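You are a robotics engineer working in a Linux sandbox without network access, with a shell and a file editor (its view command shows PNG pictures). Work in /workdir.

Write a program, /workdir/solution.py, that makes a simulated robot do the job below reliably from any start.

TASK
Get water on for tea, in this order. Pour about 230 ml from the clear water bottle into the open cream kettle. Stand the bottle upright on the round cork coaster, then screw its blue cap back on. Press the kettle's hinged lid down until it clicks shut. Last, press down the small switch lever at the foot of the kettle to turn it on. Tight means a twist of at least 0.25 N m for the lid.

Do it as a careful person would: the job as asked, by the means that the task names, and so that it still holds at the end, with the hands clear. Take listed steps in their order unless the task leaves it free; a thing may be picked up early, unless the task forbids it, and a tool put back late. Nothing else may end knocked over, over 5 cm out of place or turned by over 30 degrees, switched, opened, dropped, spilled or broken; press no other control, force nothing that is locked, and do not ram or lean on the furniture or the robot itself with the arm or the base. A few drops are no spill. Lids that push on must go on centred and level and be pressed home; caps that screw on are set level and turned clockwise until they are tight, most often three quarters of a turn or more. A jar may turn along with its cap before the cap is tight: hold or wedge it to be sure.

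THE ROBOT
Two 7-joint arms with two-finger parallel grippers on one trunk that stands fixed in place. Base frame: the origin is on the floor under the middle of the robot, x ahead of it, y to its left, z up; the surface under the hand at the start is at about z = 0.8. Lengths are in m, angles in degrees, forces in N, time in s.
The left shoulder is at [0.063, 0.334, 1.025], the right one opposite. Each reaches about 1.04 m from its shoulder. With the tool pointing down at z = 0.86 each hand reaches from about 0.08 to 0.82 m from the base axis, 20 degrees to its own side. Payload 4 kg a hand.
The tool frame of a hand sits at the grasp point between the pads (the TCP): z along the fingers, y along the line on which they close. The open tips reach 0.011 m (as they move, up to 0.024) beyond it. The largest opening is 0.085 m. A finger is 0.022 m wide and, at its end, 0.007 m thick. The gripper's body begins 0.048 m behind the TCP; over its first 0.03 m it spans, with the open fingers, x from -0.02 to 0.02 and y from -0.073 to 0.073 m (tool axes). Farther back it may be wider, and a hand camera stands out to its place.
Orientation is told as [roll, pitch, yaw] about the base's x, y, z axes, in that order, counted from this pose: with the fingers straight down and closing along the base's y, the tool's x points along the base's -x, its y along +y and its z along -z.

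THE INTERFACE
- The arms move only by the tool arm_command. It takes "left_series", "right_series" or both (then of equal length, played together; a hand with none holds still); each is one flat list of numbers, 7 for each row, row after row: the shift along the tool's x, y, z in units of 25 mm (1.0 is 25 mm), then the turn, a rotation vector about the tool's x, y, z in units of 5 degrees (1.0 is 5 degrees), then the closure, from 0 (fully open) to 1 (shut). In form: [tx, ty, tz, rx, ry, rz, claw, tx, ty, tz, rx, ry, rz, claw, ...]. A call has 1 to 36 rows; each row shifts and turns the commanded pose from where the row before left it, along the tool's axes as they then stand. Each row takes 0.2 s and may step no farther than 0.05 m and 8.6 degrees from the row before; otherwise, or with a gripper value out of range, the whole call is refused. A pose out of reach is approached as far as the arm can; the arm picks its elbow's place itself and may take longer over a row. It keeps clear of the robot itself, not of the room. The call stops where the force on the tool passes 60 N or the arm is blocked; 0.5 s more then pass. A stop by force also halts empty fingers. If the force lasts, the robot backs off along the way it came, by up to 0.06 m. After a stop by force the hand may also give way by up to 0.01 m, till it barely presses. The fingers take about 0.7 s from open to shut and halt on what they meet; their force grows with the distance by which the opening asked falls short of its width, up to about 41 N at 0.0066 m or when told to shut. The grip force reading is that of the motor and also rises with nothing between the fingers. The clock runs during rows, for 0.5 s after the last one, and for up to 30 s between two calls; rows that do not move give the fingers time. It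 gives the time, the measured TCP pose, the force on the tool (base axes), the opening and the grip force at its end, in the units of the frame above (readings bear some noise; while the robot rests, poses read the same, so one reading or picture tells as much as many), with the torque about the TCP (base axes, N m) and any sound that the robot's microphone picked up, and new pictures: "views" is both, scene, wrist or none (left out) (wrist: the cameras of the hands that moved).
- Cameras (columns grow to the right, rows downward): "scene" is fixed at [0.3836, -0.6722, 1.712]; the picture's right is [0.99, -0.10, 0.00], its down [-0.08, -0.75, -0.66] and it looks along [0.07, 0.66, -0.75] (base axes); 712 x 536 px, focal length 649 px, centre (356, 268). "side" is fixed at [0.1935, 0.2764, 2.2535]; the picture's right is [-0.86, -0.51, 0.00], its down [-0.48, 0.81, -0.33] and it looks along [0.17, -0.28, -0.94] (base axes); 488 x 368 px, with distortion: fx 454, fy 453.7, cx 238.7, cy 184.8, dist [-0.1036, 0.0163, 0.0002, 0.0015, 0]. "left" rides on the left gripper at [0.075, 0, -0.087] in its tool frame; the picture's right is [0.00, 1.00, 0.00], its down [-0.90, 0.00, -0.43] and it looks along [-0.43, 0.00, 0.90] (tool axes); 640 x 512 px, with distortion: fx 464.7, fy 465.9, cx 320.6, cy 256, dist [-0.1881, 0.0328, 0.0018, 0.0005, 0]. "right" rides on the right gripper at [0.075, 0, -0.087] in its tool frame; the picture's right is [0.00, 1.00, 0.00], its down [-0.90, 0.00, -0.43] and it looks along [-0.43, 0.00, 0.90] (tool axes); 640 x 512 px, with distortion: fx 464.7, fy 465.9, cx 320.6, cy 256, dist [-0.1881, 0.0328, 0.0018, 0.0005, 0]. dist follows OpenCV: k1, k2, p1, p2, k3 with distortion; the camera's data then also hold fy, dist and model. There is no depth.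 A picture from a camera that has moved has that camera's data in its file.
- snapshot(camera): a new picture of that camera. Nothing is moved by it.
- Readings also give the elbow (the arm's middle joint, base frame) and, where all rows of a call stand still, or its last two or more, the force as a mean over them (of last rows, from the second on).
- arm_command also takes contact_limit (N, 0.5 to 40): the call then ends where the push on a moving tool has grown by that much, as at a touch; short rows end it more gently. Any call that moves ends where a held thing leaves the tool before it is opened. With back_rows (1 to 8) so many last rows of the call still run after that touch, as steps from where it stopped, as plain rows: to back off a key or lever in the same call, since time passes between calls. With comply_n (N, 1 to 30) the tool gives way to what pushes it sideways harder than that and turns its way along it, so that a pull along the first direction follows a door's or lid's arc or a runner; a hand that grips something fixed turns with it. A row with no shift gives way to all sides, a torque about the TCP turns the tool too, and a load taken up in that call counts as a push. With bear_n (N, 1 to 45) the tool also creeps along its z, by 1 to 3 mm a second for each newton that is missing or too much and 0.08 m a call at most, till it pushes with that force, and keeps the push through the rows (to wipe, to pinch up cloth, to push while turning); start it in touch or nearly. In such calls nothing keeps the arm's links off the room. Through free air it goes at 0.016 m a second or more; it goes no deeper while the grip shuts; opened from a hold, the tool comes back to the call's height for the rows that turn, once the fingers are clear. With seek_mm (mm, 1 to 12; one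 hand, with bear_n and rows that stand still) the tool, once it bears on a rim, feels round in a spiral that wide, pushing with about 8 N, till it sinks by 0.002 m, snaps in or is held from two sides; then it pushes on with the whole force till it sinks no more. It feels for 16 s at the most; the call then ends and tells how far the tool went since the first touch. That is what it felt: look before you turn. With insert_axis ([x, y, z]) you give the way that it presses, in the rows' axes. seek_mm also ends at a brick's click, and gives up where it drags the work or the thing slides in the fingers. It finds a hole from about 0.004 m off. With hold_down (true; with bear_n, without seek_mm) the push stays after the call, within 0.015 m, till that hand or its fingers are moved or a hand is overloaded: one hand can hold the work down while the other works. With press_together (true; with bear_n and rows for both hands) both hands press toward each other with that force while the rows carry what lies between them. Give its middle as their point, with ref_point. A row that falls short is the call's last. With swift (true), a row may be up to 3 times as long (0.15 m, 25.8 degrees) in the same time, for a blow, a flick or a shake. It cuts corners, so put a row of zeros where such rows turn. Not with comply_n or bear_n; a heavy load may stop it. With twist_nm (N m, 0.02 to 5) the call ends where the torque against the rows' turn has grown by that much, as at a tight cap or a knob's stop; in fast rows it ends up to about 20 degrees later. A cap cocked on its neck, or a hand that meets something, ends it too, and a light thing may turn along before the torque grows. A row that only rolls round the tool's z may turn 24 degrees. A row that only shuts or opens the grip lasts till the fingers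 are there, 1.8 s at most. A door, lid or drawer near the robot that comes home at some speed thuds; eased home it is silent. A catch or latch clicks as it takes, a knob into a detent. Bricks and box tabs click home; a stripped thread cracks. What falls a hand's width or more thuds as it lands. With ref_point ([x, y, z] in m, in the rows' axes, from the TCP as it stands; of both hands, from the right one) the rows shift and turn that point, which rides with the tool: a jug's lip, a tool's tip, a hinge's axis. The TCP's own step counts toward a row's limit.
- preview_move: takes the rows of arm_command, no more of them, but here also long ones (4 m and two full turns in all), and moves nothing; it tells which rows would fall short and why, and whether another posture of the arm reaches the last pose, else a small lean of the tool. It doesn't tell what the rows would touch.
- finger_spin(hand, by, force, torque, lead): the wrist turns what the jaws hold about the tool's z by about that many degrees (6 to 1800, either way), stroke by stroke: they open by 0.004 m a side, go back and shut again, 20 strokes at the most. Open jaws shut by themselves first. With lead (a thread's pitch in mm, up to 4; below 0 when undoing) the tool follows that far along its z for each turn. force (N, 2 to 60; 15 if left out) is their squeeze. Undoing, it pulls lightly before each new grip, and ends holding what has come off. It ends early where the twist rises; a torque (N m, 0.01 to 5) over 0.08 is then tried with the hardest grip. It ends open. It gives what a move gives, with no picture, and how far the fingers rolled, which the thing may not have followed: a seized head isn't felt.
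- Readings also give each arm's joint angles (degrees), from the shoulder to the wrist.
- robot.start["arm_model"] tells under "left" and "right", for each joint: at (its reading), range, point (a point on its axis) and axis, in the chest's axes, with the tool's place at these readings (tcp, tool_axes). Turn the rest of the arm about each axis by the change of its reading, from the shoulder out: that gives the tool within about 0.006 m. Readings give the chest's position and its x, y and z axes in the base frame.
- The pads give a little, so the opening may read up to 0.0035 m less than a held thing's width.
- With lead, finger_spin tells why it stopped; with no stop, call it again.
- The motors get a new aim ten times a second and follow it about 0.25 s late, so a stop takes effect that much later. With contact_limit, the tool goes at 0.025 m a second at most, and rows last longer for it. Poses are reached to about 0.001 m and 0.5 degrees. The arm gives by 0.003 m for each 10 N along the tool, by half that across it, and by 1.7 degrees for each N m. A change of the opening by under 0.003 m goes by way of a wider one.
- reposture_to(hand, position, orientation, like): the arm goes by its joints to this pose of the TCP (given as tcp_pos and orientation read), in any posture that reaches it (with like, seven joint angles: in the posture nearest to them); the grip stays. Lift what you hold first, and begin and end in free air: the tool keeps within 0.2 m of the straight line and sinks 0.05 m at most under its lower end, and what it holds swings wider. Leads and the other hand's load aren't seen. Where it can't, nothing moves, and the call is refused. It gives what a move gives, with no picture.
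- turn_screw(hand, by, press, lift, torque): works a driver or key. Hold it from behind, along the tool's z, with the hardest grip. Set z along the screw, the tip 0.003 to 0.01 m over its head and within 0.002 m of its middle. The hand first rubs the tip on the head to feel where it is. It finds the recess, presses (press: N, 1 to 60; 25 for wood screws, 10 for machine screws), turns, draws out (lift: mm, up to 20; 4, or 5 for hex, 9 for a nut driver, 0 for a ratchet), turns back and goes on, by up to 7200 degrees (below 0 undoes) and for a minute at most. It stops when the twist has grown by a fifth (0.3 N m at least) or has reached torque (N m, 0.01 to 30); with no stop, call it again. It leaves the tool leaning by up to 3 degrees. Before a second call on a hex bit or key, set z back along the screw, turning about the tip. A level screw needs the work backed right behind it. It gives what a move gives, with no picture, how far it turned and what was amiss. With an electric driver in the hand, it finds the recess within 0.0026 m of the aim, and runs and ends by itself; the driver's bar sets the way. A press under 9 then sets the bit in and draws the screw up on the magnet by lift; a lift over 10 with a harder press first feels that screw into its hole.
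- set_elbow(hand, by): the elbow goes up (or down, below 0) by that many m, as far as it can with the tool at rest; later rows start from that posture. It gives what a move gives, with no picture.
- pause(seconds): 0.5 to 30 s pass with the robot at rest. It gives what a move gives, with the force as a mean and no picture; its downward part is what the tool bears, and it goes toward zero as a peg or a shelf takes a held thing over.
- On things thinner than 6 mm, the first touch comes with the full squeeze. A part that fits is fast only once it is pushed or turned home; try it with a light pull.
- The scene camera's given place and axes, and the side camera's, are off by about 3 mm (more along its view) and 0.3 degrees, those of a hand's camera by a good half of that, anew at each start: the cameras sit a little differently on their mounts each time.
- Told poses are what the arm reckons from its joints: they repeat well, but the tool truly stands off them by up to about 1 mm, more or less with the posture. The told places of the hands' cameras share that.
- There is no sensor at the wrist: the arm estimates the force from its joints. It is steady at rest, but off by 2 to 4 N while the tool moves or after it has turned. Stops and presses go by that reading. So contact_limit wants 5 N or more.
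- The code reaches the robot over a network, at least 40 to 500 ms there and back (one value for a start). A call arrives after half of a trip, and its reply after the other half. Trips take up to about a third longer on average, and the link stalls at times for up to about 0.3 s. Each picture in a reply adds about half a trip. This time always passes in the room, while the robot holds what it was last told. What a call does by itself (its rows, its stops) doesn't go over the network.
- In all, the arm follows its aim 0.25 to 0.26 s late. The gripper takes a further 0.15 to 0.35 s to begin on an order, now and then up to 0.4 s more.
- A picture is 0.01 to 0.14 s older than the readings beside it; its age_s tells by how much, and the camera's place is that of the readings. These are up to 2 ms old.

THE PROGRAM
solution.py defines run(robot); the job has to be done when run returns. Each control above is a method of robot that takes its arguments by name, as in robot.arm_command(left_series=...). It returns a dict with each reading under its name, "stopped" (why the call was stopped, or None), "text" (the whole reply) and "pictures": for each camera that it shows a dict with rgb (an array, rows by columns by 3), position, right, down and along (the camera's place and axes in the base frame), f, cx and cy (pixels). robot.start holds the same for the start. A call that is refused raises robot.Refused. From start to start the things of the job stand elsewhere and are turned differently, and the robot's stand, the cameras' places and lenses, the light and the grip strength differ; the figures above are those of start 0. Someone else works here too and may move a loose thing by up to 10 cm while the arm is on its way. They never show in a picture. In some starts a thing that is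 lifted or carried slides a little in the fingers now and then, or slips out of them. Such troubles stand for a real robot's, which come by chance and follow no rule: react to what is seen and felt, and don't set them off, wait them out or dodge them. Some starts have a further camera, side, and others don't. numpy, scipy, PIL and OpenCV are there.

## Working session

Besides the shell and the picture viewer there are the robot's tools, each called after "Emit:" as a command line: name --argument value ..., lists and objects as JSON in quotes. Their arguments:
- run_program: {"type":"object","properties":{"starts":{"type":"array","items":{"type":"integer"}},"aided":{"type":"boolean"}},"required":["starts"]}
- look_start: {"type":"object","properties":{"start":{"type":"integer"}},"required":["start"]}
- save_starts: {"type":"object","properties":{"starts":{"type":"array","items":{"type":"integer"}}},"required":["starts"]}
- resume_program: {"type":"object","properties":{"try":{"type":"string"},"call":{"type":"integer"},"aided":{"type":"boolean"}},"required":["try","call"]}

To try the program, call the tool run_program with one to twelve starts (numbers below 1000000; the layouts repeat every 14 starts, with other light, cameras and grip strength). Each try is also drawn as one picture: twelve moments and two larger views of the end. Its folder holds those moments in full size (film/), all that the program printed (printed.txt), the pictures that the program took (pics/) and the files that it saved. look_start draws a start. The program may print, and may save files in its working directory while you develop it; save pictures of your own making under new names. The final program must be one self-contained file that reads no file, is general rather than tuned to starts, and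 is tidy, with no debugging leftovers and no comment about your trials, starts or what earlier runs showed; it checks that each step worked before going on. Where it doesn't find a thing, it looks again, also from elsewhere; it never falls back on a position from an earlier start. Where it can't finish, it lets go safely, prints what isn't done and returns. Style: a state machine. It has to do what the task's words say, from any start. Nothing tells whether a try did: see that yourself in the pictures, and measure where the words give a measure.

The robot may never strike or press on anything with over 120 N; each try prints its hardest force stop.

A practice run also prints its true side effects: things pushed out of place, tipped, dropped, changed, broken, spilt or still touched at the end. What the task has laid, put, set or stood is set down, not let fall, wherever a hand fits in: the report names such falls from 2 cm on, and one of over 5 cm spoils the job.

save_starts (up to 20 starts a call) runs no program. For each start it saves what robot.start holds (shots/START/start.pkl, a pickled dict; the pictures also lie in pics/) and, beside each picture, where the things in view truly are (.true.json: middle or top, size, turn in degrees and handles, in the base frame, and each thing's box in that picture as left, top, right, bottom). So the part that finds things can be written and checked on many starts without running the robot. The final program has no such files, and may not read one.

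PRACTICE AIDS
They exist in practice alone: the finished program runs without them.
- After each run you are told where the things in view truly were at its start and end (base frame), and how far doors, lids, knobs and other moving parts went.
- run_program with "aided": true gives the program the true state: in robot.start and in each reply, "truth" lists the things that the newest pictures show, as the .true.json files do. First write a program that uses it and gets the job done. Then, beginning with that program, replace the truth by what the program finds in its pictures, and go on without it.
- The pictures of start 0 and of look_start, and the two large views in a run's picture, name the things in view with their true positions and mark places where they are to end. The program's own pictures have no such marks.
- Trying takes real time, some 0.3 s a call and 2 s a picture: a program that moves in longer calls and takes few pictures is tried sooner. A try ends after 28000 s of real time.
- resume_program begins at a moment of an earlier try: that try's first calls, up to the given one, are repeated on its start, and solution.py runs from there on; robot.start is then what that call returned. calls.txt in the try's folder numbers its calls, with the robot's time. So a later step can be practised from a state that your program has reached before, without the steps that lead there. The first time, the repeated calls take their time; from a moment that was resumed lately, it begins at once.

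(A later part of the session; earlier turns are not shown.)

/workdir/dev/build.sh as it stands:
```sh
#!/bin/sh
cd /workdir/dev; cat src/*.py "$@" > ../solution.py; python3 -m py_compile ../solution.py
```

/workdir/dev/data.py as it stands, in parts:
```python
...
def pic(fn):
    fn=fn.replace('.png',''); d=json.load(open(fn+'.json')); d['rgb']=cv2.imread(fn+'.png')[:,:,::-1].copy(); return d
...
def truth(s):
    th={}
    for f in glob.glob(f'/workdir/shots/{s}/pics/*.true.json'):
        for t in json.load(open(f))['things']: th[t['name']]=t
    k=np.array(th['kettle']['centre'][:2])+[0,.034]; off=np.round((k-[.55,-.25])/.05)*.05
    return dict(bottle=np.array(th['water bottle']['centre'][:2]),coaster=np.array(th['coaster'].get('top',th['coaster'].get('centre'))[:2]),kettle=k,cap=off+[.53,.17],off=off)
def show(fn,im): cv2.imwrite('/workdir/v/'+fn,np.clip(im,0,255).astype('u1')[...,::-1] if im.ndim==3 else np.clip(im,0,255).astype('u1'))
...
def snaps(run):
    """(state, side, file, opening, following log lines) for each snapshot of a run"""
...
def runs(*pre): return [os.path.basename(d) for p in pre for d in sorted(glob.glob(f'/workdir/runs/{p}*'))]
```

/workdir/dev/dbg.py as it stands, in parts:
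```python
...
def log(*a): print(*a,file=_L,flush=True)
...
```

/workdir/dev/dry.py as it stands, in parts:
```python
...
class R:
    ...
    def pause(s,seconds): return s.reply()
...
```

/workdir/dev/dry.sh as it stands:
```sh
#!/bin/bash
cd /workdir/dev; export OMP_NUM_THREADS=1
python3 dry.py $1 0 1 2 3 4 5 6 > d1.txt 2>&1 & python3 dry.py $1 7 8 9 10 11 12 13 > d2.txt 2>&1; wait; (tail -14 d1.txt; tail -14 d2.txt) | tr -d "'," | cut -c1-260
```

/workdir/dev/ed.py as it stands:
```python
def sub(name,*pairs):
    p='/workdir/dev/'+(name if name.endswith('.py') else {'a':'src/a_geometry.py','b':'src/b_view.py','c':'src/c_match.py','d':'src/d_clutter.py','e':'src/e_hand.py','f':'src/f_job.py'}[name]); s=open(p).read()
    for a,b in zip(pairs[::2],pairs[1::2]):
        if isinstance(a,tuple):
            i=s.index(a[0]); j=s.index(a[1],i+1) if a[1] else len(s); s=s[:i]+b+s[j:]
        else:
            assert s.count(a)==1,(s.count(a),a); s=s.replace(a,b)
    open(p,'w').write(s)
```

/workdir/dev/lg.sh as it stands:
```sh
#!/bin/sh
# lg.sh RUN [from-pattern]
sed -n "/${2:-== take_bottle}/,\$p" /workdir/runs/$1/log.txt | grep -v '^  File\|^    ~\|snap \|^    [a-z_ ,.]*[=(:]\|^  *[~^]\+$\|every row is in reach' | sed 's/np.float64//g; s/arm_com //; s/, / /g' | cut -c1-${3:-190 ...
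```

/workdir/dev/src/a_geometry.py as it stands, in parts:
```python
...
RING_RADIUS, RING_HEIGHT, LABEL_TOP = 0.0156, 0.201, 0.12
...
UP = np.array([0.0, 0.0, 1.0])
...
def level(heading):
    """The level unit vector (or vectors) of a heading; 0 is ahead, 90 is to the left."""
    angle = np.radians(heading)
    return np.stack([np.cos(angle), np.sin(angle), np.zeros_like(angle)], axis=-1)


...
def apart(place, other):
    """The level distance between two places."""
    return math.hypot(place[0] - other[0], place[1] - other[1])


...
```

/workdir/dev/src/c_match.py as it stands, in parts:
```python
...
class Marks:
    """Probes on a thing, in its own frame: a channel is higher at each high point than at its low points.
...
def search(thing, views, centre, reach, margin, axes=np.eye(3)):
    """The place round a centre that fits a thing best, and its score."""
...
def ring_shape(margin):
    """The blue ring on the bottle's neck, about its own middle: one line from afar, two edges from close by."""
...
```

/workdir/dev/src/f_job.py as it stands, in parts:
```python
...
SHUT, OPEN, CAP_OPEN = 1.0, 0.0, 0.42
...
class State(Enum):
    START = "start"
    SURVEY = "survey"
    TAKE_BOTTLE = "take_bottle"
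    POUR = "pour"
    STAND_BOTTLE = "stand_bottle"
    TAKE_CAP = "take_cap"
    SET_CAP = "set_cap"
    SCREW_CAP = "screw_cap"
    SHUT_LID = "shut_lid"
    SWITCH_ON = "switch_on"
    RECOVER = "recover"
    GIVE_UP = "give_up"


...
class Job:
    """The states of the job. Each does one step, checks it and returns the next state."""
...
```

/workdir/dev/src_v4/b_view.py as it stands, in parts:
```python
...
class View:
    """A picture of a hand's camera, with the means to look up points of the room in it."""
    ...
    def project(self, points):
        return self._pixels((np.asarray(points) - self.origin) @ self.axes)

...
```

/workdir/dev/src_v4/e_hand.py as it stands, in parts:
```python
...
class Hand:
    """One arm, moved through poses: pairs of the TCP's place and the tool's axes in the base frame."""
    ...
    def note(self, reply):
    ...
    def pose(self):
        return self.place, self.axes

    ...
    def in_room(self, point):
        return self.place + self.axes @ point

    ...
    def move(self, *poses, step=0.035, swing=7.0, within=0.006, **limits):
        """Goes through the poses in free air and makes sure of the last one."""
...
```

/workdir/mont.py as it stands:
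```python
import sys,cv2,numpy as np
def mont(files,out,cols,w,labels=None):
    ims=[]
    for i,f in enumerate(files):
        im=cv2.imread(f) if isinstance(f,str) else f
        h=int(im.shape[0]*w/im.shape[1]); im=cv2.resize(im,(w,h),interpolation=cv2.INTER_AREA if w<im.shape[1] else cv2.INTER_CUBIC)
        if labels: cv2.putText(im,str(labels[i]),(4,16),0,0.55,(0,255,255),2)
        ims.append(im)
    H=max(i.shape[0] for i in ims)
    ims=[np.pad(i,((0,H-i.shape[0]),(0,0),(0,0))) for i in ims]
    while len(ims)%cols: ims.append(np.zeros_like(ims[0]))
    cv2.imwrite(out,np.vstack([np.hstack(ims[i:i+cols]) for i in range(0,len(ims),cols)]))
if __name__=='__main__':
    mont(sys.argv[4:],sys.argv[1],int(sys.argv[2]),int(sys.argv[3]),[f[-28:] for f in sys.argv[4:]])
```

```bash
cd /workdir && ls runs | tail -3 && dev/lg.sh 023_start46 '== set_cap' 210 | sed -E 's/ q \[[^]]*\]//' | tail -32
```

```text
022_start56
022_start58
023_start46
    search ring_shape [0.4434 0.3555 1.007 ] fit 0.84 d [-0.9  3.3  0. ]
114 r t 247.6 [0.441 0.347 0.9349] w 0.0589 F [-0.6 0.3 -0.3]  
      TRUTH water bottle [0.444 0.352 0.913] -> [0.445 0.35 0.912] 0
    search cap_shape [0.4447 0.3281 1.0536] fit 0.78 d [-0.4 -2.4  0. ]
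    look_at_held_cap [-0.0029  0.0004  0.0264]
    search ring_shape [0.4437 0.3531 1.007 ] fit 0.83 d [-0.6  0.9  0. ]
116 l t 249.6 [0.4436 0.3639 1.0584] w 0.0308 F [-1.0 -2.1 -1.2]  
117 l t 250.5 [0.4435 0.3635 1.0571] w 0.0308 F [-0.4 -2.0 -0.7]  
118 l t 251.4 [0.4435 0.3636 1.057] w 0.0308 F [-0.3 -1.4 -1.4]  
119 l t 254.2 [0.4434 0.3635 1.0416] w 0.0308 F [0.2 1.0 2.1] {'contact_limit': 5} ["stopped in row 11 (left hand): the force on the tool changed by as much as was asked; the commanded
    lower_cap -3.8
120 l t 255.3 [0.4427 0.3535 1.0535] w 0.0308 F [0.3 0.7 -0.4]  
121 l t 257.8 [0.4432 0.3535 1.0414] w 0.0308 F [0.4 1.0 1.7] {'contact_limit': 5} ["stopped in row 9 (left hand): the force on the tool changed by as much as was asked; the commanded 
    lower_cap -0.2
122 l t 263.4 [0.4446 0.3506 1.0352] w 0.0308 F [-1.5 0.0 1.4] {'bear_n': 8 'seek_mm': 5} ['the left tool went since the first touch: [0.0012 -0.0029 -0.0061]' 'stopped in row 4 (left 
123 l t 264.7 [0.4446 0.3506 1.0352] w 0.0492 F [-0.8 -0.4 0.5]  
124 l t 265.6 [0.4446 0.3506 1.0382] w 0.0492 F [-0.4 -0.1 0.1]  
125 l t 267.6 [0.4445 0.3505 1.0383] w 0.0313 F [-0.5 -0.5 0.4]  
126 l t 268.9 [0.4446 0.3505 1.0383] w 0.0313 F [-0.5 0.3 0.7] {'contact_limit': 5} ["stopped in row 4 (left hand): the force on the tool changed by as much as was asked; the commanded
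== screw_cap after call 126 cpu 1 lean 0.0 full 401.9584261895754
127 finger_ l t 298.6 [0.4446 0.3487 1.0355] w 0.0465 F [-0.2 0.6 0.1] {'by': 360 'force': 20 'torque': 0.5 'lead': 2.7} ['fingers rolled: 251.0' 'strokes: 4' 'stopped: the twist at the 
128 l t 300.0 [0.4446 0.3487 1.0355] w 0.0497 F [-0.2 0.3 0.0]  
129 l t 301.5 [0.4449 0.3486 1.0806] w 0.0497 F [0.4 -0.1 -0.3]  
      TRUTH lid0.03 [0.445 0.329 1.064] -> [0.445 0.349 1.016] 0
    search cap_shape [0.446  0.3492 1.01  ] fit 1.00 d [ 2.3 -4.   0. ]
    is_capped True
131 r t 303.1 [0.4416 0.3462 0.9342] w 0.0851 F [-0.7 -1.6 1.2]  
132 r t 305.1 [0.3971 0.2935 0.9745] w 0.0851 F [0.1 -0.6 0.3]  
133 l t 307.2 [0.4189 0.3484 1.2188] w 0.0497 F [0.1 0.1 0.6]  
134 repostu l t 311.4 [0.4199 0.5402 1.2202] w 0.0497 F [0.7 -1.1 -0.6]  
135 r t 315.3 [0.3244 0.2059 1.2177] w 0.0851 F [-0.6 0.4 1.4]  
136 repostu r t 322.0 [0.42 -0.3604 1.2188] w 0.0851 F [0.2 0.7 0.9]  
```

```bash
cd /workdir/dev && cat > t48.py <<'E'
from data import *
rows=[]
for run in runs('020','021','022'):
    S=snaps(run); L=open(f'/workdir/runs/{run}/log.txt').read()
    c=[s for s in S if s['state']=='set_cap' and 'look_at_held_cap' in s['after']]
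    e=[s for s in S if s['state']=='screw_cap']
    if not c or not e or run=='022_start46': continue
    s=c[-1]; P={k:np.array([float(x) for x in re.search(k+r' \[(.*?)\]',s['after'])[1].split()]) for k in('ring_shape','cap_shape')}
    first=[x for x in S if x['state']=='set_cap'][-3]; r0=np.array([float(x) for x in re.search(r'ring_shape \[(.*?)\]',first['after'])[1].split()])
    fin=np.array(eval(re.findall(r'finger_ l t [\d.]+ (\[.*?\])',L)[-1]))
    cap=s['truth']['lid0.03']; end=e[-1]['truth']['lid0.03']
    aimed=P['ring_shape']-P['cap_shape']+s['pos']
    rows.append(np.r_[(P['ring_shape']-end)[:2],(r0-end)[:2],(P['cap_shape']-cap)[:2],(aimed-fin)[:2],(P['ring_shape']-end-P['cap_shape']+cap)[:2]]*1000)
    print(run,rows[-1].round(1),'seek' if 'seek_mm' in L else '')
print('ring-end, ringbefore-end, cap-truth, aim-finalTCP, net');print(np.mean(rows,axis=0).round(1),np.std(rows,axis=0).round(1))
E
python3 t48.py
```

```text
020_start26 [2.6 3.2 2.3 2.7 2.3 2.4 0.4 1.5 0.3 0.8] 
020_start27 [-1.7  1.4 -1.2  0.5 -1.8 -0.8 -0.6  0.5  0.1  2.2] 
020_start28 [-2.9 -0.1 -2.9 -1.4 -2.6 -1.  -0.5 -0.4 -0.3  0.9] 
020_start29 [-0.3  3.1  0.6  1.5 -0.2 -0.5  1.3  3.1 -0.1  3.6] seek
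020_start30 [-0.1  0.6 -0.7  0.7  0.2  0.1 -0.6  0.2 -0.3  0.5] 
020_start31 [-2.2  5.7 -1.7  3.7 -1.5  1.4 -1.4  6.1 -0.7  4.3] seek
020_start32 [-1.4  4.1 -1.3  3.  -0.9  1.  -0.9  1.7 -0.5  3.1] 
020_start33 [ 0.1  0.5 -0.2  0.1  1.  -0.1 -0.8  0.2 -0.9  0.6] 
020_start34 [-0.7  1.6 -0.8  1.3 -0.4 -1.4 -0.6  2.9 -0.3  3. ] seek
020_start35 [-4.3  1.6 -4.1  0.3 -2.  -2.  -2.1 -2.1 -2.3  3.6] 
020_start36 [0.8 1.6 0.9 1.8 0.1 1.1 0.9 2.7 0.7 0.5] seek
020_start37 [-2.7  4.  -1.9  3.  -1.2  1.7 -0.8  0.4 -1.5  2.3] 
021_start40 [-0.7  2.3 -0.2  1.2  0.   0.7  0.2  0.1 -0.7  1.6] 
021_start41 [ 0.9  1.   0.8  0.8  0.2 -0.9 -0.1  0.5  0.7  1.9] seek
021_start42 [-3.3  3.9 -2.4  3.6 -1.5  3.1 -1.8  2.  -1.8  0.8] 
021_start43 [ 4.3 -1.6  4.6 -1.2  0.6 -3.9  0.3  2.   3.7  2.3] seek
021_start44 [ 0.3  1.6  1.   0.6 -0.7  0.1 -0.3  1.6  1.   1.5] 
021_start48 [ 0.7  5.   0.8  4.5 -0.1  2.  -0.1  2.7  0.8  3. ] 
021_start49 [0.7 2.1 0.  1.6 0.7 0.4 0.  0.4 0.  1.7] 
022_start38 [-1.1  3.8 -0.3  3.1 -2.1  0.8  0.5  2.4  1.   3. ] 
022_start39 [-2.1  3.  -2.   3.  -0.3  1.2 -1.4  3.  -1.8  1.8] seek
022_start43 [ 4.3 -3.4  4.2 -3.2  1.9 -3.  -1.1  1.2  2.4 -0.4] seek
022_start45 [-1.2  0.7 -0.8  0.5 -0.4  0.  -0.8 -0.7 -0.8  0.7] 
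022_start49 [-0.3  1.6 -0.5  1.1  0.6  0.7 -0.3  0.  -0.9  0.9] 
022_start50 [-1.1  1.5 -1.   0.5 -0.8 -0.2 -0.7  0.4 -0.3  1.7] 
022_start51 [ 1.4  0.1  1.9  0.3  0.5 -1.2  0.2  0.1  0.9  1.3] 
022_start55 [-0.4  1.6 -0.8  1.6 -0.3 -1.3 -1.   0.4 -0.1  2.9] 
022_start56 [-0.1  8.6  1.2  7.  -1.6  3.2  0.4  5.4  1.5  5.4] 
022_start58 [3.1 2.5 2.3 2.5 1.1 0.4 0.1 1.4 2.  2.1] 
ring-end, ringbefore-end, cap-truth, aim-finalTCP, net
[-0.3  2.1 -0.1  1.5 -0.3  0.1 -0.4  1.4  0.1  2. ] [2.  2.2 1.9 1.9 1.2 1.6 0.8 1.7 1.3 1.3]
```

```bash
cd /workdir/dev && cat > t49.py <<'E'
from data import *
def near(margin):
    out=level(np.arange(0,360,7.5)); away=out-UP
    outer,inner=RING_RADIUS*out-.002*UP,.0133*out+.002*UP
    if margin>.002: return ring_shape(margin)
    return [Marks('blue',.4,e-s*away,[e+s*away],out) for e,s in((outer,.7*margin),(inner,-.7*margin))]
def outer_only(margin):
    return ring_shape(margin)[:1]
rows=[];ims=[]
for run in runs('020','021','022'):
    S=snaps(run)
    c=[s for s in S if s['state']=='set_cap' and 'look_at_held_cap' in s['after']]
    e=[s for s in S if s['state']=='screw_cap']
    if not c or not e or run=='022_start46': continue
    s=c[-1]; P={k:np.array([float(x) for x in re.search(k+r' \[(.*?)\]',s['after'])[1].split()]) for k in('ring_shape','cap_shape')}
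    cap=s['truth']['lid0.03']; end=e[-1]['truth']['lid0.03']; v=View(pic(s['file']),s['w'])
    dz=cap[2]-.006-P['cap_shape'][2]; sight=P['cap_shape']-v.origin; ce=P['cap_shape']+sight*dz/sight[2]-cap
    r=[]
    for sh in(ring_shape,near,outer_only):
        p,f=search(sh,[v],P['ring_shape'],(.006,.006,0),.003); r+=[*((p-end-ce)[:2]*1000),f]
    rows.append(r)
    if len(ims)<6:
        u=v.project(P['ring_shape']).astype(int); im=cv2.resize(v.rgb[u[1]-60:u[1]+70,u[0]-65:u[0]+65]*1.4,None,fx=3,fy=3,interpolation=cv2.INTER_CUBIC)
        for dz,R in((-.002,.0156),(.002,.0156),(.002,.0133)):
          for q in v.project(P['ring_shape']+R*level(np.arange(0,360,15))+dz*UP): cv2.circle(im,tuple(((q-u+[65,60]+.5)*3).astype(int).tolist()),1,(255,0,0) if dz<0 else (255,255,0),-1)
        ims.append(im)
print(np.mean(rows,axis=0).round(2),np.std(rows,axis=0).round(2),np.min(rows,axis=0).round(2),np.max(rows,axis=0).round(2),sep='\n')
show('ring.png',np.vstack([np.hstack(ims[:3]),np.hstack(ims[3:])]))
E
python3 t49.py
```

```text
[0.06 1.47 0.79 0.39 1.06 0.79 0.05 0.15 0.77]
[1.3  1.29 0.04 1.31 1.47 0.05 1.27 1.41 0.04]
[-2.4  -0.69  0.73 -1.75 -1.29  0.7  -2.18 -2.13  0.67]
[3.71 5.48 0.89 4.08 5.29 0.89 3.66 4.41 0.84]
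```

View /workdir/v/ring.png

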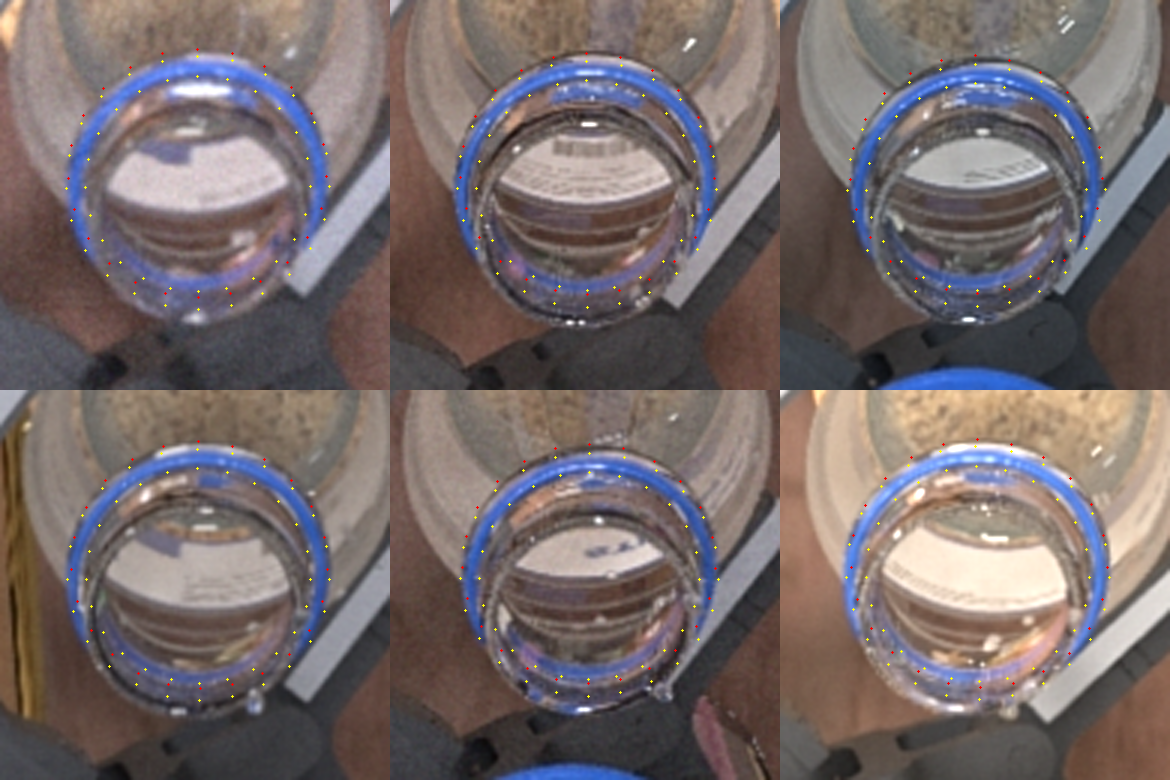

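```bash
cd /workdir/dev && cat > t50.py <<'E'
from data import *
def variant(ri,h):
  def shape(margin):
    if margin>.002: return ring_shape(margin)
    out = np.tile(level(np.arange(24) * 15), (2, 1)); side = np.repeat([[1], [-1]], 24, axis=0); away = out - side * UP
    outer, inner = RING_RADIUS * out - h * side * UP, (ri or 0) * out + h * side * UP
    return [Marks("blue", 0.4, edge - step * away, [edge + step * away], side * out) for edge, step in ((outer, 0.7 * margin), (inner, -0.7 * margin))][:2 if ri else 1]
  return shape
V=[(.0133,.002),(.0138,.002),(.0143,.002),(.0138,.0015),(.0143,.0015),(None,.002),(None,.0015)]
G={'top':[],'before':[],'take':[],'stand':[]}
for run in runs('020','021','022'):
    S=snaps(run); t0=truth(int(run.split('start')[1])%14)['bottle']
    def fits(s,true):
        p0=np.array([float(x) for x in re.search(r'ring_shape \[(.*?)\]',s['after'])[1].split()]); v=View(pic(s['file']),s['w']); d=(v.origin-p0)*[1,1,0]; d/=np.linalg.norm(d)
        return [[(p-true)@d*1000,f] for p,f in(search(variant(*k),[v],p0,(.006,.006,0),.003) for k in V)]
    tk=[s for s in S if s['state']=='take_bottle' and 'search ring_shape' in s['after']][:3]
    if len(tk)==3 and 'fault 3' not in open(f'/workdir/runs/{run}/printed.txt').read(): G['take'].append(fits(tk[-1],np.r_[t0,0]))
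    c=[s for s in S if s['state']=='set_cap']; e=[s for s in S if s['state']=='screw_cap']
    if not c or not e or run=='022_start46': continue
    end=e[-1]['truth']['lid0.03']
    G['top'].append(fits(c[-1],end)); G['before'].append(fits(c[-3],end))
    G['stand'].append(fits([s for s in S if s['state']=='stand_bottle' and 'search ring_shape' in s['after']][-1],end))
for k,g in G.items():
    g=np.array(g); print(k,len(g)); print(' bias',g[...,0].mean(0).round(1),'sd',g[...,0].std(0).round(1)); print(' fit',g[...,1].mean(0).round(2),'min',g[...,1].min(0).round(2))
E
python3 t50.py
```

```text
top 29
 bias [2.1 1.4 0.8 1.3 0.8 0.7 0.8] sd [2.2 2.2 2.3 2.2 2.3 2.3 2.2]
 fit [0.79 0.78 0.78 0.78 0.78 0.77 0.77] min [0.73 0.68 0.68 0.68 0.67 0.67 0.68]
before 29
 bias [1.5 1.3 0.6 1.2 0.5 0.4 0.6] sd [2.  1.9 1.9 1.9 1.9 1.9 1.9]
 fit [0.9  0.89 0.86 0.88 0.85 0.84 0.85] min [0.79 0.79 0.77 0.78 0.77 0.77 0.77]
take 33
 bias [1.8 1.4 1.1 1.3 1.  0.8 1.1] sd [1.5 1.6 1.6 1.5 1.4 1.4 1.5]
 fit [0.75 0.79 0.75 0.78 0.75 0.71 0.72] min [0.57 0.51 0.37 0.65 0.41 0.43 0.39]
stand 29
 bias [1.4 1.3 1.3 1.4 1.4 1.6 1. ] sd [3.  3.  3.  3.1 3.1 3.2 3.1]
 fit [0.78 0.79 0.79 0.78 0.78 0.77 0.79] min [0.72 0.73 0.73 0.73 0.73 0.71 0.72]
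```

```bash
cd /workdir/dev && python3 - <<'E'
from ed import sub
sub('c','''    outer, inner = RING_RADIUS * out - 0.002 * side * UP, 0.0133 * out + 0.002 * side * UP
''','''    outer, inner = RING_RADIUS * out - 0.0015 * side * UP, 0.014 * out + 0.0015 * side * UP
''')
sub('f','''        """A picture gives only the line of sight to the held cap. A touch on the lip, off its middle, gives the rest."""
''','''        """A picture gives the line of sight to the held cap; a touch on the lip, off its middle, gives its height."""
''')
E
cat > x_faults.py <<'E'

# ---- injected faults (development only)
_LAY={0:((.716,-.034),(.428,.259)),2:((.669,.131),(.408,.293)),3:((.701,.12),(.525,.263)),4:((.702,.113),(.447,.356))}
_F={'k':None,'armed':True}
_survey=Job.survey
def _s(self):
    r=_survey(self)
    if _F['k'] is None:
        k=[k for k in _LAY if apart(_LAY[k][0],self.bottle)<.015 and apart(_LAY[k][1],self.coaster)<.014]
        _F['k']=k[0] if k else -1; log('FAULT',_F['k']); print('fault',_F['k'])
    return r
Job.survey=_s
_grip=Hand.grip
def _g(self,closure):
    if self.side=='left' and closure==SHUT and self.place[2]<.85 and _F['k']>=0 and _F['armed']:
        _F['armed']=False; pose=self.pose
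        off={0:[0,0,-.004],2:[.005,0,0],3:[-.004,0,-.003],4:[0,0,.0012]}[_F['k']]
        self.move((self.in_room(np.array(off)),self.axes),within=.001); w=_grip(self,closure); self.place=pose[0]+0; log('INJECT',off)
        _in=self.in_tool; self.in_tool=lambda p:(self.__dict__.pop('in_tool'),_in(p),self.note(self.robot.pause(seconds=.5)))[1]
        return w
    return _grip(self,closure)
Hand.grip=_g
E
./build.sh dbg.py x_faults.py && ./dry.sh - | cut -c1-150
```

```text
0  [-20 -190 50 -40] [take_br take_cl set_car] {screw_cap/r/joint: -2} 6
1  [15 -110 50 -40] [take_br] {} 5
2  [15 -120 50 -40] [take_br set_car] {} 4
3  [15 -190 40 -40] [take_br take_cl set_car] {set_cap/r/arms: -1} 5
4  [15 -120 50 -40] [take_br set_car] {} 4
5  [15 -110 50 -40] [take_br] {} 5
6  [15 -110 50 -40] [take_br set_car] {} 5
7  [15 -120 50 -40] [take_br] {} 4
8  [15 -120 50 -40] [take_br stand_l set_car] {} 5
9  [5 -190 50 -40] [take_br take_cl] {} 5
10  [15 -110 50 -40] [take_br] {} 4
11  [0 -110 50 -40] [take_br set_car] {} 4
12  [15 -120 50 -40] [take_br set_car] {} 4
13  [0 -110 50 -40] [take_br set_car] {} 5
```

Emit:
run_program --starts '[56,58,45,46,47,50]' --aided true

```text
start 56: the program ran to its end; ended at 442 s after 194 calls; force stops 0; side effects: none; picture: runs/024_start56/film.png
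truly, at the start (base frame, m): water bottle middle [0.716, -0.034, 0.906], turned 76.0 degrees; kettle middle [0.55, -0.283, 0.914], turned -90.0 degrees; coaster top [0.428, 0.259, 0.806], turned 89.0 degrees; kettle lid middle [0.551, -0.305, 1.072], turned to 82.0 degrees (shut 0.0, open 82.0); kettle switch middle [0.453, -0.307, 0.838], turned to 0.0 degrees (shut 0.0, open 14.0); spray bottle trigger middle [0.62, 0.267, 1.025], turned to -0.0 degrees (shut 0.0, open 20.0); lid middle [0.58, -0.04, 0.907], turned -90.0 degrees; tumbler middle [0.43, 0.1, 0.846], turned -90.0 degrees; mug middle [0.44, -0.04, 0.847], turned -120.0 degrees; teaspoon middle [0.385, -0.15, 0.807], turned -85.0 degrees; tea tin middle [0.58, -0.04, 0.856], turned -90.0 degrees; spray bottle middle [0.62, 0.23, 0.935], turned -90.0 degrees
truly, at the end (base frame, m): water bottle middle [0.43, 0.258, 0.912], turned 133.0 degrees; kettle middle [0.55, -0.283, 0.914], turned -90.0 degrees; coaster top [0.428, 0.259, 0.806], turned 88.0 degrees; kettle lid middle [0.551, -0.305, 1.072], turned to 81.8 degrees (shut 0.0, open 82.0); kettle switch middle [0.453, -0.307, 0.838], turned to 0.0 degrees (shut 0.0, open 14.0); spray bottle trigger middle [0.62, 0.267, 1.025], turned to -0.0 degrees (shut 0.0, open 20.0); dish cloth middle [0.521, 0.539, 0.801], its own corners [[0.36, 0.692, 0.801], [0.368, 0.389, 0.802], [0.672, 0.392, 0.801], [0.664, 0.694, 0.803]], 100% lying open; first commentary volume middle [0.633, 0.473, 1.602], turned -90.0 degrees; kettle base middle [0.55, -0.252, 0.811], turned -90.0 degrees; hymnal middle [0.613, 0.338, 1.57], turned -90.0 degrees; daily readings book middle [0.618, 0.364, 1.582], turned -90.0 degrees; second commentary volume middle [0.633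, 0.437, 1.602], turned -90.0 degrees
truly, parts that move: kettle lid turns from 0 (shut) to 82 (open) degrees: 82 at the start, 81.8 to 82 on the way, 81.8 at the end; kettle switch turns from 0 (shut) to 14 (open) degrees: 0 at the start, 0 to 0 on the way, 0 at the end; spray bottle trigger turns from 0 (shut) to 20 (open) degrees: -0 at the start, -0 to -0 on the way, -0 at the end; top sideboard drawer slides from 0 (shut) to 308 (open) mm: 0 at the start, 0 to 0 on the way, 0 at the end
fault 0
set_cap: the left hand was stopped: stopped in row 34 (left hand): the held thing left the tool; the commanded pose is now the measured one
survey: the cap is not to be seen
survey: the cap is not to be seen
survey: the cap is not to be seen
survey: the cap is not to be seen
Not done: screw the cap on; shut the lid; switch the kettle on

start 58: the program ran to its end; ended at 389 s after 141 calls; force stops 0; side effects: none; picture: runs/024_start58/film.png
truly, at the start (base frame, m): water bottle middle [0.669, 0.131, 0.906], turned 5.0 degrees; kettle middle [0.55, -0.234, 0.914], turned -90.0 degrees; coaster top [0.408, 0.293, 0.806], turned -109.0 degrees; kettle lid middle [0.55, -0.255, 1.072], turned to 82.0 degrees (shut 0.0, open 82.0); kettle switch middle [0.453, -0.258, 0.838], turned to 0.0 degrees (shut 0.0, open 14.0); tumbler middle [0.43, 0.15, 0.846], turned -90.0 degrees; lid middle [0.58, 0.01, 0.907], turned -90.0 degrees; mug middle [0.44, 0.01, 0.847], turned -120.0 degrees; teaspoon middle [0.385, -0.1, 0.807], turned -85.0 degrees; spray bottle middle [0.62, 0.28, 0.935], turned -90.0 degrees
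truly, at the end (base frame, m): water bottle middle [0.41, 0.294, 0.912], turned 36.0 degrees; kettle middle [0.55, -0.234, 0.914], turned -90.0 degrees; coaster top [0.407, 0.293, 0.806], turned -109.0 degrees; kettle lid middle [0.551, -0.206, 1.015], turned to -0.0 degrees (shut 0.0, open 82.0); kettle switch middle [0.454, -0.257, 0.828], turned to 14.0 degrees (shut 0.0, open 14.0); lid middle [0.41, 0.294, 1.016], turned -154.0 degrees; hymnal middle [0.613, 0.388, 1.57], turned -90.0 degrees; dish cloth middle [0.521, 0.589, 0.801], its own corners [[0.36, 0.742, 0.801], [0.368, 0.439, 0.802], [0.672, 0.442, 0.801], [0.664, 0.744, 0.803]], 100% lying open; bookend middle [0.62, 0.328, 1.56], turned -90.0 degrees
truly, parts that move: kettle lid turns from 0 (shut) to 82 (open) degrees: 82 at the start, -0 to 82 on the way, -0 at the end; kettle switch turns from 0 (shut) to 14 (open) degrees: 0 at the start, 0 to 14 on the way, 14 at the end; spray bottle trigger turns from 0 (shut) to 20 (open) degrees: -0 at the start, -0 to -0 on the way, -0 at the end; top sideboard drawer slides from 0 (shut) to 308 (open) mm: 0 at the start, 0 to 0 on the way, 0 at the end
fault 2

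start 45: the program ran to its end; ended at 361 s after 149 calls; force stops 0; side effects: none; picture: runs/024_start45/film.png
truly, at the start (base frame, m): water bottle middle [0.701, 0.12, 0.906], turned 88.0 degrees; kettle middle [0.65, -0.283, 0.914], turned -90.0 degrees; coaster top [0.525, 0.263, 0.806], turned -25.0 degrees; kettle lid middle [0.651, -0.305, 1.072], turned to 82.0 degrees (shut 0.0, open 82.0); kettle switch middle [0.553, -0.307, 0.838], turned to 0.0 degrees (shut 0.0, open 14.0)
truly, at the end (base frame, m): water bottle middle [0.524, 0.265, 0.912], turned 124.0 degrees; kettle middle [0.65, -0.283, 0.914], turned -90.0 degrees; coaster top [0.524, 0.264, 0.806], turned -26.0 degrees; kettle lid middle [0.651, -0.255, 1.015], turned to -0.0 degrees (shut 0.0, open 82.0); kettle switch middle [0.554, -0.307, 0.828], turned to 14.0 degrees (shut 0.0, open 14.0); lid middle [0.524, 0.265, 1.016], turned -89.0 degrees
truly, parts that move: kettle lid turns from 0 (shut) to 82 (open) degrees: 82 at the start, -0 to 82 on the way, -0 at the end; kettle switch turns from 0 (shut) to 14 (open) degrees: 0 at the start, 0 to 14 on the way, 14 at the end; spray bottle trigger turns from 0 (shut) to 20 (open) degrees: -0 at the start, -0 to -0 on the way, -0 at the end; top sideboard drawer slides from 0 (shut) to 308 (open) mm: 0 at the start, 0 to 0 on the way, 0 at the end; right sideboard door turns from 0 (shut) to 108 (open) degrees: 0 at the start, 0 to 0 on the way, 0 at the end
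fault 3

start 46: the program ran to its end; ended at 360 s after 145 calls; force stops 0; side effects: none; picture: runs/024_start46/film.png
truly, at the start (base frame, m): water bottle middle [0.702, 0.113, 0.906], turned -32.0 degrees; kettle middle [0.6, -0.234, 0.914], turned -90.0 degrees; coaster top [0.447, 0.356, 0.806], turned -84.0 degrees; kettle lid middle [0.6, -0.255, 1.072], turned to 82.0 degrees (shut 0.0, open 82.0); kettle switch middle [0.503, -0.258, 0.838], turned to 0.0 degrees (shut 0.0, open 14.0); tumbler middle [0.48, 0.15, 0.846], turned -90.0 degrees; spray bottle trigger middle [0.67, 0.317, 1.025], turned to -0.0 degrees (shut 0.0, open 20.0); mug middle [0.49, 0.01, 0.847], turned -120.0 degrees; teaspoon middle [0.435, -0.1, 0.807], turned -85.0 degrees; lid middle [0.63, 0.01, 0.907], turned -90.0 degrees
truly, at the end (base frame, m): water bottle middle [0.447, 0.356, 0.912], turned 5.0 degrees; kettle middle [0.6, -0.234, 0.914], turned -90.0 degrees; coaster top [0.447, 0.356, 0.806], turned -84.0 degrees; kettle lid middle [0.601, -0.206, 1.015], turned to -0.0 degrees (shut 0.0, open 82.0); kettle switch middle [0.504, -0.257, 0.828], turned to 14.0 degrees (shut 0.0, open 14.0); lid middle [0.447, 0.356, 1.016], turned -150.0 degrees; dish cloth middle [0.571, 0.589, 0.801], its own corners [[0.41, 0.742, 0.801], [0.418, 0.439, 0.802], [0.722, 0.442, 0.801], [0.714, 0.744, 0.803]], 100% lying open
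truly, parts that move: kettle lid turns from 0 (shut) to 82 (open) degrees: 82 at the start, -0 to 82 on the way, -0 at the end; kettle switch turns from 0 (shut) to 14 (open) degrees: 0 at the start, 0 to 14 on the way, 14 at the end; spray bottle trigger turns from 0 (shut) to 20 (open) degrees: -0 at the start, -0 to -0 on the way, -0 at the end; top sideboard drawer slides from 0 (shut) to 308 (open) mm: 0 at the start, 0 to 0 on the way, 0 at the end; right sideboard door turns from 0 (shut) to 108 (open) degrees: 0 at the start, 0 to 0 on the way, 0 at the end
fault 4

start 47: the program ran to its end; ended at 364 s after 140 calls; force stops 0; side effects: none; picture: runs/024_start47/film.png
truly, at the start (base frame, m): water bottle middle [0.802, 0.168, 0.906], turned -47.0 degrees; kettle middle [0.65, -0.184, 0.914], turned -90.0 degrees; coaster top [0.583, 0.396, 0.806], turned 22.0 degrees; kettle lid middle [0.651, -0.205, 1.072], turned to 82.0 degrees (shut 0.0, open 82.0); kettle switch middle [0.553, -0.208, 0.838], turned to 0.0 degrees (shut 0.0, open 14.0); teaspoon middle [0.485, -0.05, 0.807], turned -85.0 degrees
truly, at the end (base frame, m): water bottle middle [0.589, 0.396, 0.912], turned -24.0 degrees; kettle middle [0.65, -0.184, 0.914], turned -90.0 degrees; coaster top [0.582, 0.397, 0.806], turned 22.0 degrees; kettle lid middle [0.651, -0.156, 1.015], turned to -0.0 degrees (shut 0.0, open 82.0); kettle switch middle [0.554, -0.207, 0.828], turned to 14.0 degrees (shut 0.0, open 14.0); lid middle [0.589, 0.396, 1.016], turned -158.0 degrees
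truly, parts that move: kettle lid turns from 0 (shut) to 82 (open) degrees: 82 at the start, -0 to 82 on the way, -0 at the end; kettle switch turns from 0 (shut) to 14 (open) degrees: 0 at the start, 0 to 14 on the way, 14 at the end; spray bottle trigger turns from 0 (shut) to 20 (open) degrees: -0 at the start, -0 to -0 on the way, -0 at the end; top sideboard drawer slides from 0 (shut) to 308 (open) mm: 0 at the start, 0 to 0 on the way, 0 at the end; right sideboard door turns from 0 (shut) to 108 (open) degrees: 0 at the start, 0 to 0 on the way, 0 at the end
fault -1

start 50: the program ran to its end; ended at 355 s after 143 calls; force stops 0; side effects: none; picture: runs/024_start50/film.png
truly, at the start (base frame, m): water bottle middle [0.705, 0.111, 0.906], turned 23.0 degrees; kettle middle [0.6, -0.234, 0.914], turned -90.0 degrees; coaster top [0.449, 0.269, 0.806], turned -64.0 degrees; kettle lid middle [0.6, -0.255, 1.072], turned to 82.0 degrees (shut 0.0, open 82.0); kettle switch middle [0.503, -0.258, 0.838], turned to 0.0 degrees (shut 0.0, open 14.0); teaspoon middle [0.435, -0.1, 0.807], turned -85.0 degrees; spray bottle trigger middle [0.67, 0.317, 1.025], turned to -0.0 degrees (shut 0.0, open 20.0); tumbler middle [0.48, 0.15, 0.846], turned -90.0 degrees; mug middle [0.49, 0.01, 0.847], turned -120.0 degrees; lid middle [0.63, 0.01, 0.907], turned -90.0 degrees
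truly, at the end (base frame, m): water bottle middle [0.452, 0.269, 0.912], turned 58.0 degrees; kettle middle [0.6, -0.234, 0.914], turned -90.0 degrees; coaster top [0.449, 0.27, 0.806], turned -64.0 degrees; kettle lid middle [0.601, -0.206, 1.015], turned to -0.0 degrees (shut 0.0, open 82.0); kettle switch middle [0.504, -0.257, 0.829], turned to 14.0 degrees (shut 0.0, open 14.0); lid middle [0.452, 0.269, 1.016], turned -160.0 degrees; spray bottle trigger middle [0.67, 0.317, 1.025], turned to -0.0 degrees (shut 0.0, open 20.0); bookend middle [0.67, 0.666, 1.56], turned -90.0 degrees; dish cloth middle [0.571, 0.589, 0.801], its own corners [[0.41, 0.742, 0.801], [0.418, 0.439, 0.802], [0.722, 0.442, 0.801], [0.714, 0.744, 0.803]], 100% lying open
truly, parts that move: kettle lid turns from 0 (shut) to 82 (open) degrees: 82 at the start, -0 to 82 on the way, -0 at the end; kettle switch turns from 0 (shut) to 14 (open) degrees: 0 at the start, 0 to 14 on the way, 14 at the end; spray bottle trigger turns from 0 (shut) to 20 (open) degrees: -0 at the start, -0 to -0 on the way, -0 at the end; top sideboard drawer slides from 0 (shut) to 308 (open) mm: 0 at the start, 0 to 0 on the way, 0 at the end
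fault -1
```

```bash
cd /workdir && dev/lg.sh 024_start56 '== take_cap' 200 | sed -E 's/ q \[[^]]*\]//' | grep -v 'w 0.085' | head -42; for r in 58 45 46 47 50; do echo "## $r"; dev/lg.sh 024_start$r '== set_cap' 170 | sed -E 's/ q \[[^]]*\]//' | grep 'lower_cap\|seek\|finger_\|held_cap\|capped\|cap_shape' | sed -E "s/\{[^}]*\}//"; grep -h 'kettle_rim' runs/024_start$r/log.txt; done
```

```text
== take_cap after call 69 cpu 33 lean -0.9726098257346242 full 406.0228533552816
70 l t 192.5 [0.4199 0.5403 1.2199] w 0.0492 F [0.6 2.2 -2.1]  
    ranked [(-180 14) (-190 19) (-120 11) (-110 10) (-170 10)]
71 l t 197.4 [0.4207 0.1699 1.1109] w 0.0492 F [-1.1 5.9 -2.2]  
72 l t 200.9 [0.5349 0.1719 1.0807] w 0.0492 F [-1.0 0.2 0.0]  
    search cap_shape [0.5264 0.1684 0.8   ] fit 1.00 d [-7.6 -2.6  0. ]
74 l t 208.3 [0.5264 0.1681 0.9293] w 0.0492 F [-0.8 0.8 1.4] {'contact_limit': 12} 
    search cap_shape [0.5264 0.1685 0.8   ] fit 1.00 d [-0.   0.1  0. ]
76 l t 212.3 [0.5263 0.1683 0.86] w 0.0492 F [1.4 1.4 0.6] {'contact_limit': 12} 
    search cap_shape [0.5268 0.1687 0.8   ] fit 1.00 d [0.4 0.2 0. ]
78 l t 214.9 [0.5275 0.1682 0.8269] w 0.0492 F [-0.5 -2.0 0.2] {'contact_limit': 12} 
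    search cap_shape [0.5267 0.1686 0.8   ] fit 1.00 d [-0.1 -0.1  0. ]
80 l t 216.3 [0.527 0.1683 0.8308] w 0.0492 F [-0.6 -1.3 -0.3]  
81 l t 218.1 [0.5272 0.1681 0.8312] w 0.0316 F [0.0 -1.1 1.1]  
INJECT [0 0 -0.004]
83 l t 220.7 [0.5263 0.1694 0.8367] w 0.0316 F [-0.8 -0.5 -0.1]  
84 l t 223.4 [0.5263 0.1688 1.0806] w 0.0316 F [-2.0 -0.8 -1.9]  
== set_cap after call 84 cpu 34 lean -0.9726098257346242 full 406.0228533552816
85 l t 230.9 [0.4524 0.2272 1.0803] w 0.0 F [1.6 6.6 -7.1]  ['heard: thud' 'stopped in row 34 (left hand): the held thing left the tool; the commanded pose is now the measure
!! SETBACK set_cap the left hand was stopped: stopped in row 34 (left hand): the held thing left the tool; the commanded pose is now the measured one
== recover after call 85 cpu 34 lean -0.9726098257346242 full 406.0228533552816
86 l t 233.1 [0.4194 0.2273 1.2199] w 0.0 F [-0.5 4.6 -8.1]  
87 repostu l t 237.4 [0.4204 0.5398 1.22] w 0.0 F [-2.3 0.4 -6.3]  
== survey after call 90 cpu 34 lean -0.9726098257346242 full 406.0228533552816
      TRUTH lid0.03 [0.53 0.17 0.806] -> [0.552 0.012 0.816] 90
    search body [ 0.553  -0.2504  0.8   ] fit 0.71 d [ -57.  -325.4    0. ]
!! SETBACK survey the cap is not to be seen
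== recover after call 112 cpu 53 lean -0.9726098257346242 full 406.0228533552816
== survey after call 116 cpu 53 lean -0.9726098257346242 full 406.0228533552816
    search body [ 0.553  -0.2502  0.8   ] fit 0.71 d [ -57.  -325.2    0. ]
!! SETBACK survey the cap is not to be seen
== recover after call 138 cpu 73 lean -0.9726098257346242 full 406.0228533552816
== survey after call 142 cpu 73 lean -0.9726098257346242 full 406.0228533552816
    search body [ 0.553  -0.2506  0.8   ] fit 0.70 d [ -57.  -325.6    0. ]
!! SETBACK survey the cap is not to be seen
== recover after call 164 cpu 92 lean -0.9726098257346242 full 406.0228533552816
== survey after call 168 cpu 92 lean -0.9726098257346242 full 406.0228533552816
    search body [ 0.5529 -0.2506  0.8   ] fit 0.72 d [ -57.1 -325.6    0. ]
!! SETBACK survey the cap is not to be seen
== give_up after call 190 cpu 107 lean -0.9726098257346242 full 406.0228533552816
## 58
    search cap_shape [0.4124 0.2729 1.054 ] fit 0.80 d [ 0.1 -3.3  0. ]
    look_at_held_cap [-0.0038  0.0015  0.0261]
    lower_cap -0.1
    lower_cap -6.5
103 finger_ l t 302.1 [0.4113 0.2947 1.0362] w 0.0476 F [-0.3 0.8 -0.9]  ['fingers rolled: 259.0'
    search cap_shape [0.4108 0.2941 1.01  ] fit 1.00 d [-2.  -1.9  0. ]
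    is_capped True
    search kettle_rim [ 0.5512 -0.2033  0.8   ] fit 0.71 d [ 1.9 -4.8  0. ]
## 45
    search cap_shape [0.5198 0.2546 1.0535] fit 0.96 d [-1.4  4.4  0. ]
    look_at_held_cap [ 0.005  -0.0007  0.0264]
    lower_cap 3.0
    lower_cap -0.5
105 l t 252.5 [0.5217 0.2538 1.0418] w 0.0316 F [6.0 8.9 6.7]  ['the left tool went since the first touch: [-0.0017 -
111 finger_ l t 288.0 [0.5221 0.2623 1.037] w 0.0473 F [-2.5 -0.7 2.1]  ['fingers rolled: 271.0' 
    search cap_shape [0.5218 0.2638 1.01  ] fit 1.00 d [-0.5  2.3  0. ]
    is_capped True
    search kettle_rim [ 0.65   -0.2596  0.8   ] fit 0.61 d [-2.2 -7.1  0. ]
## 46
    search cap_shape [0.4497 0.3323 1.054 ] fit 0.89 d [ 0.6 -0.4  0. ]
    look_at_held_cap [-0.0012  0.0003  0.026 ]
    lower_cap -0.5
    lower_cap -6.7
106 finger_ l t 280.6 [0.446 0.3568 1.036] w 0.0465 F [0.0 -1.0 1.9]  ['fingers rolled: 257.0' 's
    search cap_shape [0.4486 0.3569 1.01  ] fit 1.00 d [ 1.2 -1.4  0. ]
    is_capped True
    search kettle_rim [ 0.5996 -0.2046  0.8   ] fit 0.71 d [ 3.  -4.8  0. ]
## 47
    search cap_shape [0.5894 0.3787 1.0535] fit 0.88 d [-2.4  0.6  0. ]
    look_at_held_cap [-0.0004 -0.002   0.0262]
    lower_cap 0.0
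    lower_cap -0.2
101 l t 254.6 [0.5892 0.4008 1.0387] w 0.0313 F [0.1 1.0 1.3]  ['the left tool went since the first touch: [0.0011 0.
102 finger_ l t 283.4 [0.5887 0.3987 1.036] w 0.0471 F [-0.6 1.3 0.6]  ['fingers rolled: 259.0' '
    search cap_shape [0.5909 0.4011 1.01  ] fit 1.00 d [4.9 1.7 0. ]
    is_capped True
    search kettle_rim [ 0.651  -0.1534  0.8   ] fit 0.61 d [-0.8 -3.4  0. ]
## 50
    search cap_shape [0.4491 0.2526 1.0533] fit 0.98 d [-0.3  0.6  0. ]
    look_at_held_cap [ 0.0005 -0.0008  0.0262]
    lower_cap -0.0
    lower_cap -0.1
104 l t 250.2 [0.4525 0.2691 1.0388] w 0.0312 F [-0.1 0.4 0.0]  ['the left tool went since the first touch: [0.0009 0.
105 finger_ l t 279.1 [0.4527 0.2691 1.0363] w 0.0472 F [-0.5 0.0 -2.6]  ['fingers rolled: 271.0'
    search cap_shape [0.4526 0.2703 1.01  ] fit 1.00 d [2.1 1.1 0. ]
    is_capped True
    search kettle_rim [ 0.6005 -0.2068  0.8   ] fit 0.71 d [ 2.3 -7.1  0. ]
```

View /workdir/runs/024_start56/film.png

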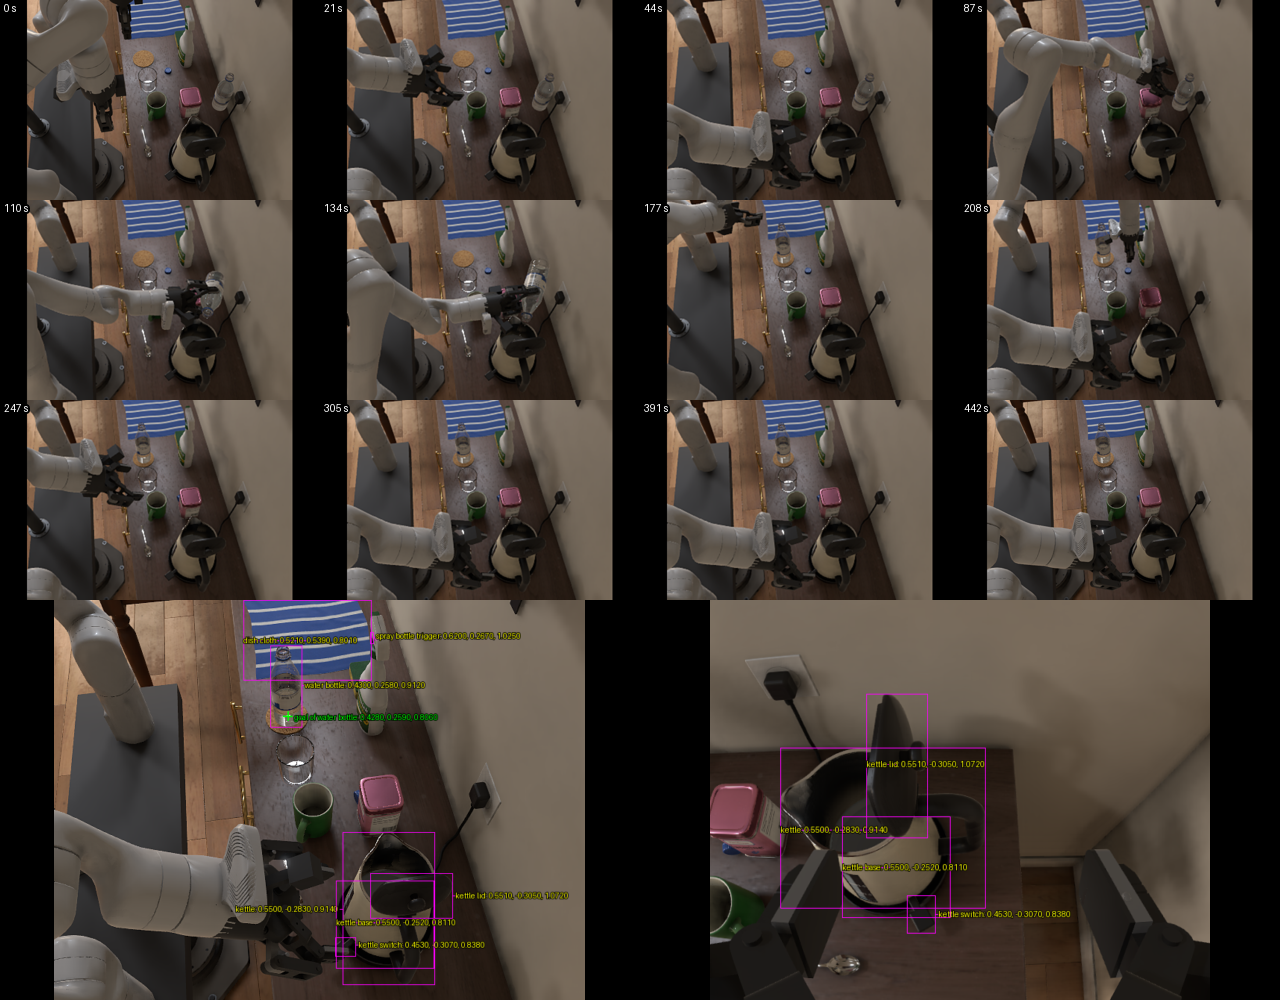

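```bash
cd /workdir/dev && ./build.sh dbg.py
```

```text
(no output)
```

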